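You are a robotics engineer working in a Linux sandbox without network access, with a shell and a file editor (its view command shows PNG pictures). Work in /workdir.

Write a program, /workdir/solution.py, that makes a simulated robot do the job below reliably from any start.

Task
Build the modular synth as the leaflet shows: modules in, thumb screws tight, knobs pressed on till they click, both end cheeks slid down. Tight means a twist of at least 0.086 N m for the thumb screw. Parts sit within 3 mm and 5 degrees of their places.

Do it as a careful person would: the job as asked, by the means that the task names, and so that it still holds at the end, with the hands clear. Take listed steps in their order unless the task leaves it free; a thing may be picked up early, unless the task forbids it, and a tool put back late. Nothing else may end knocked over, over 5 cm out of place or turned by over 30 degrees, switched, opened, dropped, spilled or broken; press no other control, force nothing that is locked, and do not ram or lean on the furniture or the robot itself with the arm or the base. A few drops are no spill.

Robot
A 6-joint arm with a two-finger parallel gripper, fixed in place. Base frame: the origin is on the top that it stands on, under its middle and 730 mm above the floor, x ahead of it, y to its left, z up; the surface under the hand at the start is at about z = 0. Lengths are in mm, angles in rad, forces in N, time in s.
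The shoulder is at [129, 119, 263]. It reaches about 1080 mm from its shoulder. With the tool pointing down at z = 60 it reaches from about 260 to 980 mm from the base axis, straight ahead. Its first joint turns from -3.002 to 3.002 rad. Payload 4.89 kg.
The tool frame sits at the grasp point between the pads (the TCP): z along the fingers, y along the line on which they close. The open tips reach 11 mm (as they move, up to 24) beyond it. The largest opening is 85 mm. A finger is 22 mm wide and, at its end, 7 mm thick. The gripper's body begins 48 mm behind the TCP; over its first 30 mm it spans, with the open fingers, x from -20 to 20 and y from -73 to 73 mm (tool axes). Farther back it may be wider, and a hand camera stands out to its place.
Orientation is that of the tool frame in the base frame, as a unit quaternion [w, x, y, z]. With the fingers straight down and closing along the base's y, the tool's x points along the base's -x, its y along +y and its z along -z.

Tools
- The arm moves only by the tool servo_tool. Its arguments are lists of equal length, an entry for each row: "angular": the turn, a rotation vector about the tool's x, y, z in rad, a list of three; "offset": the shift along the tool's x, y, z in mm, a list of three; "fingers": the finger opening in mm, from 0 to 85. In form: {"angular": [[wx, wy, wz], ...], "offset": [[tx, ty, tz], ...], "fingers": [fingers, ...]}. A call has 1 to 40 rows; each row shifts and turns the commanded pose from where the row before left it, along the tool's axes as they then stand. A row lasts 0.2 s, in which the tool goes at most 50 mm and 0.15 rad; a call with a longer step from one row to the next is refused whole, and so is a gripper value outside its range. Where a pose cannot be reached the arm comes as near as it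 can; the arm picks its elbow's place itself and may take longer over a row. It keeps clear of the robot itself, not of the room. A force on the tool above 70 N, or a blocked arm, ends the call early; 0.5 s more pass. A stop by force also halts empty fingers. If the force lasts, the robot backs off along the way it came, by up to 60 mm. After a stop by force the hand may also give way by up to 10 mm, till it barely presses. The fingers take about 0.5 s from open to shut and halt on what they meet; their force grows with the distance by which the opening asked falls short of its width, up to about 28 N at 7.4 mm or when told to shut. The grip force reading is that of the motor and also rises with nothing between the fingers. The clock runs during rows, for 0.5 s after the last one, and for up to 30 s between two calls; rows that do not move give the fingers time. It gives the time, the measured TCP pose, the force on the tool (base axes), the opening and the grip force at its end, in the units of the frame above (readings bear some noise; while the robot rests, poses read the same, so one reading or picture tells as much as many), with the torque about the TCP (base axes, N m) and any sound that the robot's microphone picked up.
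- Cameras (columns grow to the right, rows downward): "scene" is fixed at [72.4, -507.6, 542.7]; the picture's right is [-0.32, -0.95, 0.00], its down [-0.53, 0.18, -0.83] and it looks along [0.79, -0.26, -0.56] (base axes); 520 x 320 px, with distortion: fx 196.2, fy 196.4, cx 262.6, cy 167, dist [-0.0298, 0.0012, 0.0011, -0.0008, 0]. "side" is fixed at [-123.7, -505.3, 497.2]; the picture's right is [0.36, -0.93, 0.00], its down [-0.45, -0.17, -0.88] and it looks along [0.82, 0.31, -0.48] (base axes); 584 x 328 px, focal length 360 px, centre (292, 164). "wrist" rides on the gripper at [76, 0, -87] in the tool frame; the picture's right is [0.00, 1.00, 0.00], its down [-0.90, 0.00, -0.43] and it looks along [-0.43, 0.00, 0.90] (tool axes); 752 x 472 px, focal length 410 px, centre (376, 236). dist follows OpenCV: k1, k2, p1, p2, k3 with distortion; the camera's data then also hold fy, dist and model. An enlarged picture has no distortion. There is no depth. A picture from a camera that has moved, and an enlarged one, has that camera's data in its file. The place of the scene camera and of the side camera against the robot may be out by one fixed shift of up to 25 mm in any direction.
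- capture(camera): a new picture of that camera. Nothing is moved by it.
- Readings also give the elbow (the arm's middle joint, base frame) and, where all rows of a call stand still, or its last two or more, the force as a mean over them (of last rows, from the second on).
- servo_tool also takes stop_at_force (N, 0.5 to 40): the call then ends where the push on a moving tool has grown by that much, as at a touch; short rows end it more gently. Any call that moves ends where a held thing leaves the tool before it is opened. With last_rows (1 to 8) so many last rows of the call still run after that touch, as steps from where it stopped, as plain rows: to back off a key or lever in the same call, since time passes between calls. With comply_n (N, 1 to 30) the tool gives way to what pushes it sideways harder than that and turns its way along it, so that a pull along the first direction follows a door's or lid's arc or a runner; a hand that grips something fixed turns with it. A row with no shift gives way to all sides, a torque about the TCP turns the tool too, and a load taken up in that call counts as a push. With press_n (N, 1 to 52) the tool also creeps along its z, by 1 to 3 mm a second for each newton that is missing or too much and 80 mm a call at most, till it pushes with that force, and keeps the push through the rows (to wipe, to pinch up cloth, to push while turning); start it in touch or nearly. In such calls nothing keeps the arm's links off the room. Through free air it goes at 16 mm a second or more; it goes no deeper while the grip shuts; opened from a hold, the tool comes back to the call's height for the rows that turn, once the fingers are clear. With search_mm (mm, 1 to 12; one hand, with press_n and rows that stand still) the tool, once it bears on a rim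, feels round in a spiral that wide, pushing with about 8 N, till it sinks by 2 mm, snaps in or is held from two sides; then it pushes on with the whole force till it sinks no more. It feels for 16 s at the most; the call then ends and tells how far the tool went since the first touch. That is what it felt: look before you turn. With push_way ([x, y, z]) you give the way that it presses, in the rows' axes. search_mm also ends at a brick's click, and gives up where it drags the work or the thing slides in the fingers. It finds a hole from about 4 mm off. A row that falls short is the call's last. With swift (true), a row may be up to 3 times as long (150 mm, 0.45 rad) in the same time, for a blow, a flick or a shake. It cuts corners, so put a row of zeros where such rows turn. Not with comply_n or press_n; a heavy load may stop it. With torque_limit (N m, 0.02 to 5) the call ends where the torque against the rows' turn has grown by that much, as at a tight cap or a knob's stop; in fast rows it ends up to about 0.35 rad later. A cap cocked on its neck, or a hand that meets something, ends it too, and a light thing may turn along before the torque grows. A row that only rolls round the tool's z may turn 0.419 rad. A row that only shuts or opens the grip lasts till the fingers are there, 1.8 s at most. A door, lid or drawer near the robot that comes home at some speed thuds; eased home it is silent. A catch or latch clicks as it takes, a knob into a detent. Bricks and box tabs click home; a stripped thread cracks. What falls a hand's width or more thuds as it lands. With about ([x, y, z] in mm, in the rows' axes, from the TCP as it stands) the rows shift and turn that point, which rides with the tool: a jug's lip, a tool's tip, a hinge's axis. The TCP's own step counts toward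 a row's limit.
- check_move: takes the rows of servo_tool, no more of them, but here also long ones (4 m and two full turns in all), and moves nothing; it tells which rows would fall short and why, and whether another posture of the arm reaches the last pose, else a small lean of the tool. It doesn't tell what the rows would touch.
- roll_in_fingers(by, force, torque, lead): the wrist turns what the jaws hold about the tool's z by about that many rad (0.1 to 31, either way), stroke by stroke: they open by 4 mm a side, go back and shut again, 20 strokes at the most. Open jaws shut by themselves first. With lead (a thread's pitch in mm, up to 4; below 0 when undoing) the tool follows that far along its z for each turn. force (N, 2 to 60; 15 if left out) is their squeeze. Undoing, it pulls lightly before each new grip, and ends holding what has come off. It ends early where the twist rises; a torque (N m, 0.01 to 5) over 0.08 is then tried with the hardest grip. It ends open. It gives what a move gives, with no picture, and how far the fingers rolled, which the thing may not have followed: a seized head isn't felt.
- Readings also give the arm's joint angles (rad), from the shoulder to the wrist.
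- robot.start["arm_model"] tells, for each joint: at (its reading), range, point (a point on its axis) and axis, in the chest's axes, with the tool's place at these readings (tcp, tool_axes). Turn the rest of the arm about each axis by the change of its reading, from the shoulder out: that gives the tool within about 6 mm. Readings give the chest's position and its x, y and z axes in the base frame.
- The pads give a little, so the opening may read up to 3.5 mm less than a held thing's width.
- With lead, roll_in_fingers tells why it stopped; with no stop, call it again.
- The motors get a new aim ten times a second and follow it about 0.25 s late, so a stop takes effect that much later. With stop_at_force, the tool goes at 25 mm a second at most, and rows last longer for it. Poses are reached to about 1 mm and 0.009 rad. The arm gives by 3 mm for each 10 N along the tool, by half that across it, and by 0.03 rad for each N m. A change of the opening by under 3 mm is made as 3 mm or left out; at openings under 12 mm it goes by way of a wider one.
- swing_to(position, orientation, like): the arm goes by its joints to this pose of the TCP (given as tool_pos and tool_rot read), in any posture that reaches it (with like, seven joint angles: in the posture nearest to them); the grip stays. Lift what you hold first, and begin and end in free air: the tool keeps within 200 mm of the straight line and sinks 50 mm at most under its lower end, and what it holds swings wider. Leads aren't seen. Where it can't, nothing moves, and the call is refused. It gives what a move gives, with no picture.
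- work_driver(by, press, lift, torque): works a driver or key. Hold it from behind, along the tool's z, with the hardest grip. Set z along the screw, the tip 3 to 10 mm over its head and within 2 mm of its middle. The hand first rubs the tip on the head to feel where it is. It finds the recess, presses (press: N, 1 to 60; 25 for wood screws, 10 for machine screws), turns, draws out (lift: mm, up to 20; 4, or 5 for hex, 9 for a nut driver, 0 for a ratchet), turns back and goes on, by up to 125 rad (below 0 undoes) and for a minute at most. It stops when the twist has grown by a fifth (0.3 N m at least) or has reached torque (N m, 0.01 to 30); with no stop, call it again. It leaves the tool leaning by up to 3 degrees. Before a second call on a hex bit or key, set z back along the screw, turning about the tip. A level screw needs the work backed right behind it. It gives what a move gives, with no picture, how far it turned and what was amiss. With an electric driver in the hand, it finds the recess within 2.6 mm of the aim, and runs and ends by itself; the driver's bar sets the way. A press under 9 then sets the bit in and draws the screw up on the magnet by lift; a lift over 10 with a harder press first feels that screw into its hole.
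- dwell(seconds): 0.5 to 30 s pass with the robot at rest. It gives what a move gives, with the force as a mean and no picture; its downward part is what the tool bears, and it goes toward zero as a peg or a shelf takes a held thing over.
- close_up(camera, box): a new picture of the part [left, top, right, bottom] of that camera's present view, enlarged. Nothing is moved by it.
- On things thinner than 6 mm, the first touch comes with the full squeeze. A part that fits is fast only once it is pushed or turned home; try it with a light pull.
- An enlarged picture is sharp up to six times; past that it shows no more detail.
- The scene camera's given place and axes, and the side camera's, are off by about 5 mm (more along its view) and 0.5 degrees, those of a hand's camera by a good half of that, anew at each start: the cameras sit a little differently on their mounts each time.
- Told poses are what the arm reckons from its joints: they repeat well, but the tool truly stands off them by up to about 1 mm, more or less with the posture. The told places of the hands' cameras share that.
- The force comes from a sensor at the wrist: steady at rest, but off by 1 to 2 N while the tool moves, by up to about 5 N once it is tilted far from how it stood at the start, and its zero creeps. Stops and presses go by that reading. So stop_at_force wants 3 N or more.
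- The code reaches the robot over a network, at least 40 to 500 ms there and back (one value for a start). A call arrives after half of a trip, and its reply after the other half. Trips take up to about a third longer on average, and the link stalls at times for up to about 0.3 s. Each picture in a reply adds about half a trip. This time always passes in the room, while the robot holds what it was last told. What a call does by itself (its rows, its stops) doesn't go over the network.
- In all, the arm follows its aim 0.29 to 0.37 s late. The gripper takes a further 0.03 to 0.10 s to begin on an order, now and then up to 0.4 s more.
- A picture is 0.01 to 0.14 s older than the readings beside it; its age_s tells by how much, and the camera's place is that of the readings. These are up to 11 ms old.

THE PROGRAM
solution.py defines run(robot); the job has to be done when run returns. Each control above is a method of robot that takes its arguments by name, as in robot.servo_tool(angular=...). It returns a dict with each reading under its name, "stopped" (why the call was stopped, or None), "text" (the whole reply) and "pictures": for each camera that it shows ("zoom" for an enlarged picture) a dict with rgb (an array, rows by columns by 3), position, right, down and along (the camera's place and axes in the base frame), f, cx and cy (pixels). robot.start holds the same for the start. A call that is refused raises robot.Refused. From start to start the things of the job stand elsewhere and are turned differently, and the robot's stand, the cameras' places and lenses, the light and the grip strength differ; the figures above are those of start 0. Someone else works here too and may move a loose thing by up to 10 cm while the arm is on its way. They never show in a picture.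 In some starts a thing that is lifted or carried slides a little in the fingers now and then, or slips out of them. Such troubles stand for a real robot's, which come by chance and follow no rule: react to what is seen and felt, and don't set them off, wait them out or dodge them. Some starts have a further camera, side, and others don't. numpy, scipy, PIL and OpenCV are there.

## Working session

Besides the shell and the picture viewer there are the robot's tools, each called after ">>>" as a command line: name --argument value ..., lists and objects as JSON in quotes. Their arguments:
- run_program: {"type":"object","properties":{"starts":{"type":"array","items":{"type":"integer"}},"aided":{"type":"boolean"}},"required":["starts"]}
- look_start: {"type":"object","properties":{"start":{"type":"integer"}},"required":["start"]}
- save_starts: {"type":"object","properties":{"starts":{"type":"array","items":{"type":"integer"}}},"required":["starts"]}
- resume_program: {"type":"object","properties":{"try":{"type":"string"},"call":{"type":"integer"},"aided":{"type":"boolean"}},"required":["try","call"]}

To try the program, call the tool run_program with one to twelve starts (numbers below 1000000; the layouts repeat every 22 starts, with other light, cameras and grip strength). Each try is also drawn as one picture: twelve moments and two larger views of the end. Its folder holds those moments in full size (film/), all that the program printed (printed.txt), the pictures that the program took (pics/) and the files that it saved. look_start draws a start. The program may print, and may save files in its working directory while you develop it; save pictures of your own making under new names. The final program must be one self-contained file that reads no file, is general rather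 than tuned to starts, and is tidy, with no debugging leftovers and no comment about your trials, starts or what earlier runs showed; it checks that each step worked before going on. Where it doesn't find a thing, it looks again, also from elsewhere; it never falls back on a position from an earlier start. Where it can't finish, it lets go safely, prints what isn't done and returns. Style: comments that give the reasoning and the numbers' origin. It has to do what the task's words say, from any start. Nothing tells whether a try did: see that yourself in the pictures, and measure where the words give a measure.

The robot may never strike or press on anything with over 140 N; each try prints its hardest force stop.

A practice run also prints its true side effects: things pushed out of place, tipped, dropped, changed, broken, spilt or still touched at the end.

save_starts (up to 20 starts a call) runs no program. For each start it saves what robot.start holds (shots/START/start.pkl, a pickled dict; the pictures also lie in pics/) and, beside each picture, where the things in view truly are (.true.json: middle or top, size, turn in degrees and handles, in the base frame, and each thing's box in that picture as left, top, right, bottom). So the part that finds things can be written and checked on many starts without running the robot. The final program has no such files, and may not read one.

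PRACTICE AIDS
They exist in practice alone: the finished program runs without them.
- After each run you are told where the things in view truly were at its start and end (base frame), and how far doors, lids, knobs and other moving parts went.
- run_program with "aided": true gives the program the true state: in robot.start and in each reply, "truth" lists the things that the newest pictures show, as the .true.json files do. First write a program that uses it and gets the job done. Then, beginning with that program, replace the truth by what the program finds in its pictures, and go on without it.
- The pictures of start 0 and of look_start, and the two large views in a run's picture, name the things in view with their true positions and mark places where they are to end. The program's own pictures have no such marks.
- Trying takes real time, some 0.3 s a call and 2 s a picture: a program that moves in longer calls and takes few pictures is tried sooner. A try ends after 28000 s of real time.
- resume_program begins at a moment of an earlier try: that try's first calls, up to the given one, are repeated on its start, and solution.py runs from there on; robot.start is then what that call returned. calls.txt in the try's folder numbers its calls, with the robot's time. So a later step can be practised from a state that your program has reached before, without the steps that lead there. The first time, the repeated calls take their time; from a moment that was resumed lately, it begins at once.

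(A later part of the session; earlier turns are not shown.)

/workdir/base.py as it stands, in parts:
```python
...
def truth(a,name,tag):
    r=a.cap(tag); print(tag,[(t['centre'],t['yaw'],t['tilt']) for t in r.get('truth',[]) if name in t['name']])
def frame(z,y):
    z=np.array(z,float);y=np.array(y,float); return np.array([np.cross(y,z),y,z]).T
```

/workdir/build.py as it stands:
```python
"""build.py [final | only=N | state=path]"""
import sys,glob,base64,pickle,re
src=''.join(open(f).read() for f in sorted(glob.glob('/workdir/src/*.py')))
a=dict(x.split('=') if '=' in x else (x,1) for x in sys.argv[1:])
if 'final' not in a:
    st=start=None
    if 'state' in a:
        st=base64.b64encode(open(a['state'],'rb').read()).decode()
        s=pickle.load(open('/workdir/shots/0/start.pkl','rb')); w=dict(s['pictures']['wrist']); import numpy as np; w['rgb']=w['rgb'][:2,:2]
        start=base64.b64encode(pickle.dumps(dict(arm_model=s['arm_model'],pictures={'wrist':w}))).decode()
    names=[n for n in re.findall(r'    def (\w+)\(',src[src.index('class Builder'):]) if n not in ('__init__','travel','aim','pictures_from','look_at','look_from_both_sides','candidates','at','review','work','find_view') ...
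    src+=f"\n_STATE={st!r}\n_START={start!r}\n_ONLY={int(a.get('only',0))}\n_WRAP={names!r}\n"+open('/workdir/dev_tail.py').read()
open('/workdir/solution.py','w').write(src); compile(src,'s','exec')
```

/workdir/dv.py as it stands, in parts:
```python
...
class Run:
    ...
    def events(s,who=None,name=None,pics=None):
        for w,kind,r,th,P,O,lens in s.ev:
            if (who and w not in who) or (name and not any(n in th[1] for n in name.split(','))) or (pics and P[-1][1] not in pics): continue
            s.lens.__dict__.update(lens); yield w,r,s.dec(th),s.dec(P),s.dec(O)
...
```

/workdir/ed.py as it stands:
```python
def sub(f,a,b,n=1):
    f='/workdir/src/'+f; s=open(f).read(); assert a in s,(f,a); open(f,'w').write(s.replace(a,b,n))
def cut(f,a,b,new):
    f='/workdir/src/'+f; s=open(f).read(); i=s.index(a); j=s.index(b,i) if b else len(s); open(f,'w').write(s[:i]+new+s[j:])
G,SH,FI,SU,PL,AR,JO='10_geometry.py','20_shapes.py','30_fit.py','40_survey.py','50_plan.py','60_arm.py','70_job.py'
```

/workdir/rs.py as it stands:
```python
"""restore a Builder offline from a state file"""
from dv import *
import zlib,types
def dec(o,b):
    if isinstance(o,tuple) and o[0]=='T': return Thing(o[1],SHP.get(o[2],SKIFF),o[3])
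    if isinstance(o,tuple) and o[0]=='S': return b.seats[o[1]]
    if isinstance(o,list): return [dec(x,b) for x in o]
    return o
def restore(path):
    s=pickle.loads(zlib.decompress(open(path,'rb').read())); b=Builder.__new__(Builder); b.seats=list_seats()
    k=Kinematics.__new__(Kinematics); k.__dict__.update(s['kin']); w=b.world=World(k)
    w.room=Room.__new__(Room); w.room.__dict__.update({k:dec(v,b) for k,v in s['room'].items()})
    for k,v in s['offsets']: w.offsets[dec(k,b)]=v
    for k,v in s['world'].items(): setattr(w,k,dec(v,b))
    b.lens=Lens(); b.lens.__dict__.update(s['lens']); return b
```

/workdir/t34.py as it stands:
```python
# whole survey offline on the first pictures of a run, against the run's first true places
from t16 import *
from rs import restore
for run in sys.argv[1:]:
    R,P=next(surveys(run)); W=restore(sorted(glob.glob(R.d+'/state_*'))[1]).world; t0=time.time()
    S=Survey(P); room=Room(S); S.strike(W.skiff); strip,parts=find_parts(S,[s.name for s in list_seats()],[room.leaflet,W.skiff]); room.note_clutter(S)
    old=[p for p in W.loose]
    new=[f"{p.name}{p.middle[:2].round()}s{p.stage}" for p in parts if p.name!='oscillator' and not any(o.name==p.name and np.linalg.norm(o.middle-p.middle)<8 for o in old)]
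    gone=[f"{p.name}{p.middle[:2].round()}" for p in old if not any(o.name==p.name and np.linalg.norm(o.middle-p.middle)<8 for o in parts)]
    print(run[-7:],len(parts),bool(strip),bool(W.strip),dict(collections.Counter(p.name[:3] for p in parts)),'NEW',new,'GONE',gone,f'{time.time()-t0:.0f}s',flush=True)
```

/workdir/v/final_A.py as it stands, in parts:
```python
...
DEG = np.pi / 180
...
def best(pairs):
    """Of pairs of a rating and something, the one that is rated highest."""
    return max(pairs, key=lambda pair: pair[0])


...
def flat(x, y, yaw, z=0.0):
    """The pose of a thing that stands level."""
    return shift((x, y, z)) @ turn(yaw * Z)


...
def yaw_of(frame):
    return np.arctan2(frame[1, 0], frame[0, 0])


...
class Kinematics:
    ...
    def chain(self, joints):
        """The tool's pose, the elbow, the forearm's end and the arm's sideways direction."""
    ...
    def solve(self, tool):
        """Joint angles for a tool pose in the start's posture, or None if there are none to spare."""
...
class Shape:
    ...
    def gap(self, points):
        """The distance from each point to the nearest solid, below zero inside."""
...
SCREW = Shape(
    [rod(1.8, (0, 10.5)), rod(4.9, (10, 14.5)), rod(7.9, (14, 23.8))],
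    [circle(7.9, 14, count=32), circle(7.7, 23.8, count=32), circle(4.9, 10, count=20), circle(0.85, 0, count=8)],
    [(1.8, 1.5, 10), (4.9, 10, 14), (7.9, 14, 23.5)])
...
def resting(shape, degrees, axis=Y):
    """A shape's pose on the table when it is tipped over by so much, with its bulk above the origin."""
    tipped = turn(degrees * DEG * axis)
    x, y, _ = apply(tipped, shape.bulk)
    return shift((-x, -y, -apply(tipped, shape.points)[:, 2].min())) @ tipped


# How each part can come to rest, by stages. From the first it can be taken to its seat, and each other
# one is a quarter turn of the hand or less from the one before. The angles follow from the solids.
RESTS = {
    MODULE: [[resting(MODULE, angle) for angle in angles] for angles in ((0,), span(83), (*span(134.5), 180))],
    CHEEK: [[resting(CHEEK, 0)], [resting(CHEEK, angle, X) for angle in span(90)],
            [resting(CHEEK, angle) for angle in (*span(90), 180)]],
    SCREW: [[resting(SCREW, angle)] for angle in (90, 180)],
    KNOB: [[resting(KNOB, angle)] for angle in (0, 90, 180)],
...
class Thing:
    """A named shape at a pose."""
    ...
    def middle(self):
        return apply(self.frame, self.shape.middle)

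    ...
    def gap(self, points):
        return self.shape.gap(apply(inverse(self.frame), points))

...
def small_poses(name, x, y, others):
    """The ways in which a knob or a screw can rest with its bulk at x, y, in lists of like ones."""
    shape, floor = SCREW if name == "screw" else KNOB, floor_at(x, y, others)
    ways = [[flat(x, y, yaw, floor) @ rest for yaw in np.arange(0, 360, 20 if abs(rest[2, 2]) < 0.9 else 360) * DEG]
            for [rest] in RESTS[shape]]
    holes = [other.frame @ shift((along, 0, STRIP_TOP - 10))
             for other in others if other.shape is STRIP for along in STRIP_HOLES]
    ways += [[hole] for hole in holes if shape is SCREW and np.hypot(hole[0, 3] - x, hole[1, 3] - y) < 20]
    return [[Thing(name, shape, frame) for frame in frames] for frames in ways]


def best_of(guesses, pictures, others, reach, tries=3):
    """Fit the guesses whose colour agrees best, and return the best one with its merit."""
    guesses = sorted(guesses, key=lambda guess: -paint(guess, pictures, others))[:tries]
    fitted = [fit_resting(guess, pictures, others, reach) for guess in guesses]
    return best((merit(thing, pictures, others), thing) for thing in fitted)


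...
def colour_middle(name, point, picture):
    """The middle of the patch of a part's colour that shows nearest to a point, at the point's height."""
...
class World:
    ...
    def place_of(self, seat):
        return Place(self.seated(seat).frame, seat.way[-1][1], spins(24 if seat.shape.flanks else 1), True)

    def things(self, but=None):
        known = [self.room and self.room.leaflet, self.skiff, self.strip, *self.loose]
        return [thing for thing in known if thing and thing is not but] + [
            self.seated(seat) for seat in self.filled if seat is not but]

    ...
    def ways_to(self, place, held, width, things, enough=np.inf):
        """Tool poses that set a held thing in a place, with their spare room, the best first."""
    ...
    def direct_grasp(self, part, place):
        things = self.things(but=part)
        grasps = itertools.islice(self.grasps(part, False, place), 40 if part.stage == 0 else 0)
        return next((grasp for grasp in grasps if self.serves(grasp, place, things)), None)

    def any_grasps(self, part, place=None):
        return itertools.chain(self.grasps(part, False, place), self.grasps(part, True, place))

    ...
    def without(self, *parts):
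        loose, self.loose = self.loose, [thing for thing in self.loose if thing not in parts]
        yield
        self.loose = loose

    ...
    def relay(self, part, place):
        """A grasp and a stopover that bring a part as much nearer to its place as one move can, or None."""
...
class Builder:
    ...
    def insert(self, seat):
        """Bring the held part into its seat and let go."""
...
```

```bash
cd /workdir && cat > /tmp/e.py <<'E'
from ed import *
sub(SH,"""    SCREW: [[resting(SCREW, angle)] for angle in (90, 180)],""","""    SCREW: [[resting(SCREW, angle) for angle in angles] for angles in ((90, 65), (180,))],""")
sub(SH,"""one is a quarter turn of the hand or less from the one before. The angles follow from the solids.""","""one is a quarter turn of the hand or less from the one before. The angles follow from the solids; a
# screw, say, lies on its head's flank or on the head's rim and its tip.""")
sub(SU,"""            for [rest] in RESTS[shape]]""","""            for rest in itertools.chain(*RESTS[shape])]""")
E
./py /tmp/e.py; cat > t52.py <<'E'
# screws seen in inspect: which rest wins, against the truth
from dv import *
import re
for run in sys.argv[1:]:
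    R=Run(run); L=open(R.d+'/log.txt').read().splitlines(); truth={}
    for l in L:
        m=re.search(r'^ *\d+ p(\d+) .*-> (True|False) <(screw|clutter|yellow).*TRUE \[([^\]]*)\] yaw (\S+) tilt (\S+)',l)
        if m and m[3]!='yellow': truth[int(m[1])]=(np.array(eval(m[4])),m[6])
    done=set(); out=[]
    for w,r,th,P,O in R.events(who=['inspect'],name='screw',pics=set(truth)):
        i=P[-1].index
        if i in done: continue
        done.add(i); c,tilt=truth[i]
        if c[2]>15: continue
        x,y,_=colour_middle('screw',th.bulk,P[0]); res=[]
        for g in small_poses('screw',x,y,O)[:3]:
            m,t=best_of(g,P,O,4); res.append((m,t))
        m,t=best(res); ang=np.arccos(t.frame[2,2])/DEG
        flag='' if abs(ang-float(tilt))<5 else ' WRONG'
        out.append(f"[{tilt}:{'/'.join(f'{m:.2f}' for m,_ in res)} e{np.linalg.norm((t.middle-c)[:2]):.1f}{flag}]")
    print(run[-11:],*out,flush=True)
E
time ./py t52.py 032_start95 031_start89 030_start74 029_start61 023_start6
```

```text
032_start95 [91:0.63/0.52/0.33 e1.0] [91:0.47/0.33/0.32 e0.7] [91:0.65/0.48/0.34 e1.1] [91:0.63/0.45/0.41 e0.8] [91:0.64/0.51/0.35 e2.5] [91:0.46/0.35/0.31 e1.8] [91:0.66/0.54/0.47 e1.1] [91:0.46/0.37/0.31 e2.4] [180:0.50/0.36/0.54 e2.2] [180:0.51/0.36/0.58 e1.6] [180:0.46/0.34/0.55 e2.1] [65:0.45/0.70/0.32 e0.7]
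031_start89 [91:0.52/0.38/0.24 e1.2] [91:0.63/0.44/0.22 e1.2] [91:0.59/0.46/0.30 e0.9] [91:0.40/0.30/0.20 e0.6] [91:0.30/0.26/0.18 e12.4] [180:0.45/0.31/0.49 e0.7] [180:0.41/0.30/0.47 e1.1] [65:0.39/0.62/0.23 e2.3] [91:0.62/0.54/0.25 e1.4]
030_start74 [91:0.61/0.58/0.31 e0.8] [91:0.59/0.48/0.33 e0.5] [91:0.45/0.37/0.25 e0.5] [91:0.61/0.50/0.34 e1.3] [65:0.34/0.47/0.30 e9.0] [91:0.62/0.49/0.26 e1.0] [91:0.56/0.44/0.30 e1.9] [91:0.60/0.43/0.29 e1.4]
029_start61 [91:0.68/0.58/0.38 e1.6] [91:0.70/0.40/0.13 e0.9] [91:0.62/0.43/0.37 e0.7] [91:0.68/0.43/0.13 e1.0] [91:0.65/0.58/0.42 e0.8] [91:0.63/0.41/0.37 e1.6] [65:0.39/0.69/0.31 e1.8] [91:0.70/0.38/0.33 e1.3] [91:0.63/0.41/0.39 e1.0] [91:0.67/0.40/0.30 e0.9] [91:0.68/0.57/0.42 e0.9]
023_start6 [91:0.63/0.57/0.42 e0.9] [91:0.64/0.46/0.35 e1.4] [91:0.70/0.58/0.37 e1.8] [91:0.64/0.45/0.31 e1.4] [91:0.69/0.40/0.34 e1.2] [91:0.64/0.56/0.34 e1.2] [91:0.62/0.45/0.38 e0.4] [180:0.27/0.24/0.56 e1.2] [180:0.25/0.22/0.59 e1.4] [91:0.73/0.45/0.39 e0.6] [65:0.50/0.60/0.43 e1.0]
real	0m16.946s
user	0m16.585s
sys	0m0.138s
```

```bash
cd /workdir && cat > t53.py <<'E'
from rs import *
b=restore('runs/032_start85/state_0387_build.pkl'); W=b.world
part=[p for p in W.loose if p.name=='yellow knob'][0]; print(part.middle,'side',W.room.side,'far',W.room.far,'leaflet',W.room.leaflet.frame[:3,3],yaw_of(W.room.leaflet.frame)/DEG)
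def show(n=6):
    t0=time.time()
    for g in itertools.islice(W.any_grasps(part),n):
        t=g.tool; print('  askew',g.askew,'yaw',round(np.arctan2(-t[1,0],-t[0,0])/DEG),'pitch',round(np.arcsin(t[2,0])/DEG),'roll',round(np.arcsin(t[2,1])/DEG),'open',g.opening,'tcp',t[:3,3],'q',W.kinematics.solve(t))
    print(time.time()-t0)
show()
ch=[p for p in W.loose if p.name in('cheek','white knob') and p.middle[0]>700]
with W.without(*ch): print('without'); show()
W.caution=0.4; print('caution'); show()
with W.without(*ch): print('without'); show()
E
./py t53.py; (./py t52.py $(cd runs; ls -d 030* 031* 032*) > /tmp/t52.out 2>&1; grep -o WRONG /tmp/t52.out | wc -l; grep -o '\[[^]]*WRONG\]' /tmp/t52.out; grep -o '\[' /tmp/t52.out | wc -l)
```

```text
[ 792.31 -572.44    8.5 ] side -696.0 far 992.0 leaflet [ 552.36 -487.2     0.  ] -1.4411242814106204
  askew True yaw -2 pitch 6 roll -21 open 35 tcp [ 794.29 -565.69   31.93] q [-0.71  1.35  0.52  2.03  1.92 -0.72]
  askew True yaw 178 pitch -6 roll 21 open 35 tcp [ 794.29 -565.69   31.93] q [-0.71  1.35  0.52  2.03  1.92  2.42]
  askew True yaw -15 pitch 0 roll -21 open 35 tcp [ 793.97 -566.28   30.98] q [-0.72  1.35  0.53  2.04  1.9  -0.48]
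  askew True yaw 165 pitch 0 roll 21 open 35 tcp [ 793.97 -566.28   30.98] q [-0.72  1.35  0.53  2.04  1.9   2.66]
2.8627994060516357
without
  askew True yaw -30 pitch 0 roll -21 open 35 tcp [ 795.51 -566.91   30.98] q [-0.71  1.48  0.23  1.78  1.93 -0.2 ]
  askew True yaw -15 pitch 0 roll -21 open 35 tcp [ 793.97 -566.28   30.98] q [-0.72  1.35  0.53  2.04  1.9  -0.48]
  askew True yaw -2 pitch 6 roll -21 open 35 tcp [ 794.29 -565.69   31.93] q [-0.71  1.35  0.52  2.03  1.92 -0.72]
  askew True yaw 178 pitch -6 roll 21 open 35 tcp [ 794.29 -565.69   31.93] q [-0.71  1.35  0.52  2.03  1.92  2.42]
  askew True yaw 165 pitch 0 roll 21 open 35 tcp [ 793.97 -566.28   30.98] q [-0.72  1.35  0.53  2.04  1.9   2.66]
  askew True yaw 150 pitch 0 roll 21 open 35 tcp [ 795.51 -566.91   30.98] q [-0.71  1.48  0.23  1.78  1.93  2.94]
2.7362403869628906
caution
  askew True yaw -2 pitch 6 roll -21 open 35 tcp [ 794.29 -565.69   31.93] q [-0.71  1.35  0.52  2.03  1.92 -0.72]
  askew True yaw -15 pitch 0 roll -21 open 35 tcp [ 793.97 -566.28   30.98] q [-0.72  1.35  0.53  2.04  1.9  -0.48]
  askew True yaw 11 pitch 11 roll -21 open 35 tcp [ 794.52 -564.59   32.63] q [-0.7   1.34  0.55  2.08  1.95 -0.96]
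  askew True yaw 178 pitch -6 roll 21 open 35 tcp [ 794.29 -565.69   31.93] q [-0.71  1.35  0.52  2.03  1.92  2.42]
  askew True yaw 165 pitch 0 roll 21 open 35 tcp [ 793.97 -566.28   30.98] q [-0.72  1.35  0.53  2.04  1.9   2.66]
  askew True yaw -169 pitch -11 roll 21 open 35 tcp [ 794.52 -564.59   32.63] q [-0.7   1.34  0.55  2.08  1.95  2.18]
2.6753594875335693
without
  askew True yaw -30 pitch 0 roll -21 open 35 tcp [ 795.51 -566.91   30.98] q [-0.71  1.48  0.23  1.78  1.93 -0.2 ]
  askew True yaw -15 pitch 0 roll -21 open 35 tcp [ 793.97 -566.28   30.98] q [-0.72  1.35  0.53  2.04  1.9  -0.48]
  askew True yaw -2 pitch 6 roll -21 open 35 tcp [ 794.29 -565.69   31.93] q [-0.71  1.35  0.52  2.03  1.92 -0.72]
  askew True yaw 165 pitch 0 roll 21 open 35 tcp [ 793.97 -566.28   30.98] q [-0.72  1.35  0.53  2.04  1.9   2.66]
  askew True yaw 150 pitch 0 roll 21 open 35 tcp [ 795.51 -566.91   30.98] q [-0.71  1.48  0.23  1.78  1.93  2.94]
  askew True yaw 11 pitch 11 roll -21 open 35 tcp [ 794.52 -564.59   32.63] q [-0.7   1.34  0.55  2.08  1.95 -0.96]
2.8537726402282715
1
[104:0.54/0.46/0.37 e2.5 WRONG]
288
```

```bash
cd /workdir && diff -r src v/src_033; cmp solution.py v/final_A.py && echo "solution.py = version A"; ./py lint.py | grep -v 'shadow\|mask'; (timeout 280 ./py t34.py runs/032_start97 runs/032_start101 runs/032_start93 runs/032_start95 runs/032_start99 runs/032_start85 > /tmp/t34.out 2>&1 &) ; timeout 280 ./py t7.py 3 5 8 11; sleep 60; cat /tmp/t34.out
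```

```text
diff -r src/20_shapes.py v/src_033/20_shapes.py
185,186c185
< # one is a quarter turn of the hand or less from the one before. The angles follow from the solids; a
< # screw, say, lies on its head's flank or on the head's rim and its tip.
---
> # one is a quarter turn of the hand or less from the one before. The angles follow from the solids.
191c190
<     SCREW: [[resting(SCREW, angle) for angle in angles] for angles in ((90, 65), (180,))],
---
>     SCREW: [[resting(SCREW, angle)] for angle in (90, 180)],
diff -r src/40_survey.py v/src_033/40_survey.py
206c206
<             for rest in itertools.chain(*RESTS[shape])]
---
>             for [rest] in RESTS[shape]]
solution.py = version A
never used run
120 2164
3 osc:0 fil:24 env:0 amp:0 scr:35>54 scr:24>54 scr:24e>54 scr:54e>54 red:0 red:0 yel:0 yel:35 blu:6 blu:12 whi:45 whi:0 che:35a>0 che:0 20
5 osc:0 fil:24a>0(4s) env:0 amp:0 scr:45e>54 scr:45 scr:24>54 scr:24ae>54 red:0 red:24 yel:0 yel:12 blu:0 blu:0 whi:0 whi:0 che:6 che:0 23
8 osc:0 fil:12 env:0 amp:0 scr:24>54 scr:54 scr:54e>54 scr:24>54 red:0 red:35 yel:12 yel:0 blu:0 blu:0 whi:0 whi:0 che:0 che:0 17
11 osc:0 fil:0 env:12 amp:0 scr:54 scr:24>54 scr:24>54 scr:35e>54 red:0 red:24 yel:0 yel:0 blu:24 blu:6 whi:0 whi:24 che:0 che:0 17
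start97 20 True True {'che': 2, 'scr': 4, 'osc': 1, 'red': 2, 'yel': 2, 'blu': 2, 'env': 1, 'whi': 4, 'amp': 1, 'fil': 1} NEW [] GONE [] 31s
tart101 22 True True {'che': 2, 'yel': 2, 'osc': 1, 'red': 4, 'amp': 1, 'env': 1, 'blu': 2, 'scr': 4, 'whi': 4, 'fil': 1} NEW ['white knob[ 282. -282.]s1'] GONE [] 33s
start93 20 True True {'che': 2, 'osc': 1, 'whi': 4, 'red': 2, 'yel': 2, 'env': 1, 'scr': 4, 'blu': 2, 'amp': 1, 'fil': 1} NEW [] GONE [] 29s
start95 22 True True {'che': 2, 'osc': 1, 'red': 4, 'whi': 4, 'blu': 2, 'yel': 2, 'amp': 1, 'scr': 4, 'env': 1, 'fil': 1} NEW [] GONE [] 30s
```

```bash
cd /workdir && cat > t54.py <<'E'
# planner on screws that rest on rim and tip
from rs import *
rng=np.random.default_rng(int(sys.argv[2]))
b=restore(sorted(glob.glob(sys.argv[1]+'/state_*'))[6]); W=b.world; seat=next(s for s in b.seats if s not in W.filled); place=W.place_of(seat); print(seat.label)
def desc(g):
    t=g.tool; return f"w{g.width} askew{int(g.askew)} pitch{np.arcsin(t[2,0])/DEG:.0f} roll{np.arcsin(t[2,1])/DEG:.0f}"
n=0
while n<10:
    x,y=rng.uniform(330,880),rng.uniform(-450,-40)
    if min(t.gap(np.array([[x,y,8.]]))[0] for t in W.things())<22: continue
    n+=1; yaw=rng.uniform(-np.pi,np.pi); p=Thing('screw',SCREW,flat(x,y,yaw)@RESTS[SCREW][0][1]); W.loose.insert(0,p); t0=time.time()
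    g=W.direct_grasp(p,place)
    if g:
        s=W.ways_to(place,g.held,g.width,W.things(p))[0]; out='direct '+desc(g)+f' seat pitch {np.arcsin(s[2,0])/DEG:.0f}'
    else:
        r=W.relay(p,place); out='NONE' if not r else 'relay '+desc(r[0])+f' to rest {np.arccos(r[1].frame[2,2])/DEG:.0f}'
    W.loose.remove(p); print(round(x),round(y),round(yaw/DEG),'stage',p.stage,'z',p.middle[2].round(1),out,f'{time.time()-t0:.1f}s',flush=True)
E
./py t54.py runs/032_start97 1 > /tmp/a.out 2>&1 & ./py t54.py runs/032_start99 2; wait; cat /tmp/a.out; cat /tmp/t34.out | tail -2
```

```text
thumb screw of the envelope
862 -170 -39 stage 0 z 6.3 relay w16 askew0 pitch45 roll0 to rest 90 1.9s
611 -85 99 stage 0 z 6.3 direct w16 askew0 pitch45 roll0 seat pitch -20 0.5s
505 -71 -10 stage 0 z 6.3 direct w16 askew0 pitch54 roll0 seat pitch -11 0.4s
816 -171 126 stage 0 z 6.3 direct w16 askew0 pitch54 roll0 seat pitch -11 0.5s
804 -270 141 stage 0 z 6.3 direct w16 askew0 pitch24 roll0 seat pitch -41 0.5s
449 -409 -166 stage 0 z 6.3 relay w16 askew0 pitch24 roll0 to rest 90 1.9s
542 -51 33 stage 0 z 6.3 direct w16 askew0 pitch54 roll0 seat pitch -11 0.4s
438 -380 -115 stage 0 z 6.3 direct w16 askew0 pitch24 roll0 seat pitch -41 0.6s
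341 -108 -144 stage 0 z 6.3 relay w16 askew0 pitch24 roll0 to rest 90 1.9s
846 -142 27 stage 0 z 6.3 direct w16 askew0 pitch24 roll0 seat pitch -41 0.5s
thumb screw of the envelope
409 -61 -68 stage 0 z 6.3 direct w16 askew0 pitch54 roll0 seat pitch -11 0.5s
345 -141 14 stage 0 z 6.3 direct w16 askew0 pitch54 roll0 seat pitch -11 0.5s
404 -285 -107 stage 0 z 6.3 direct w16 askew0 pitch35 roll0 seat pitch -30 0.4s
474 -142 -79 stage 0 z 6.3 relay w16 askew1 pitch54 roll0 to rest 90 2.5s
859 -153 15 stage 0 z 6.3 relay w16 askew0 pitch45 roll0 to rest 90 1.4s
863 -238 -138 stage 0 z 6.3 relay w16 askew0 pitch12 roll0 to rest 90 1.5s
352 -233 -15 stage 0 z 6.3 direct w16 askew0 pitch54 roll0 seat pitch -11 0.4s
364 -187 127 stage 0 z 6.3 relay w16 askew0 pitch54 roll0 to rest 90 1.3s
792 -241 4 stage 0 z 6.3 direct w16 askew0 pitch24 roll0 seat pitch -41 0.4s
744 -389 115 stage 0 z 6.3 relay w16 askew0 pitch24 roll0 to rest 90 1.8s
start99 20 True True {'che': 2, 'osc': 1, 'red': 2, 'yel': 2, 'whi': 4, 'env': 1, 'amp': 1, 'scr': 4, 'blu': 2, 'fil': 1} NEW [] GONE [] 29s
start85 20 True True {'che': 2, 'osc': 1, 'red': 2, 'whi': 4, 'blu': 2, 'yel': 2, 'env': 1, 'scr': 4, 'fil': 1, 'amp': 1} NEW [] GONE [] 27s
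```

```bash
cd /workdir && python build.py final && cp solution.py v/final_B.py && mkdir -p v/src_035 && cp src/* v/src_035/ && diff solution.py v/final_A.py; tail -3 solution.py
```

```text
343,344c343
< # one is a quarter turn of the hand or less from the one before. The angles follow from the solids; a
< # screw, say, lies on its head's flank or on the head's rim and its tip.
---
> # one is a quarter turn of the hand or less from the one before. The angles follow from the solids.
349c348
<     SCREW: [[resting(SCREW, angle) for angle in angles] for angles in ((90, 65), (180,))],
---
>     SCREW: [[resting(SCREW, angle)] for angle in (90, 180)],
920c919
<             for rest in itertools.chain(*RESTS[shape])]
---
>             for [rest] in RESTS[shape]]
            print(trouble)
    left = [seat.label for seat in builder.seats if seat not in builder.finished]
    print("Not done: " + ", ".join(left) if left else "The synth is built.")
```

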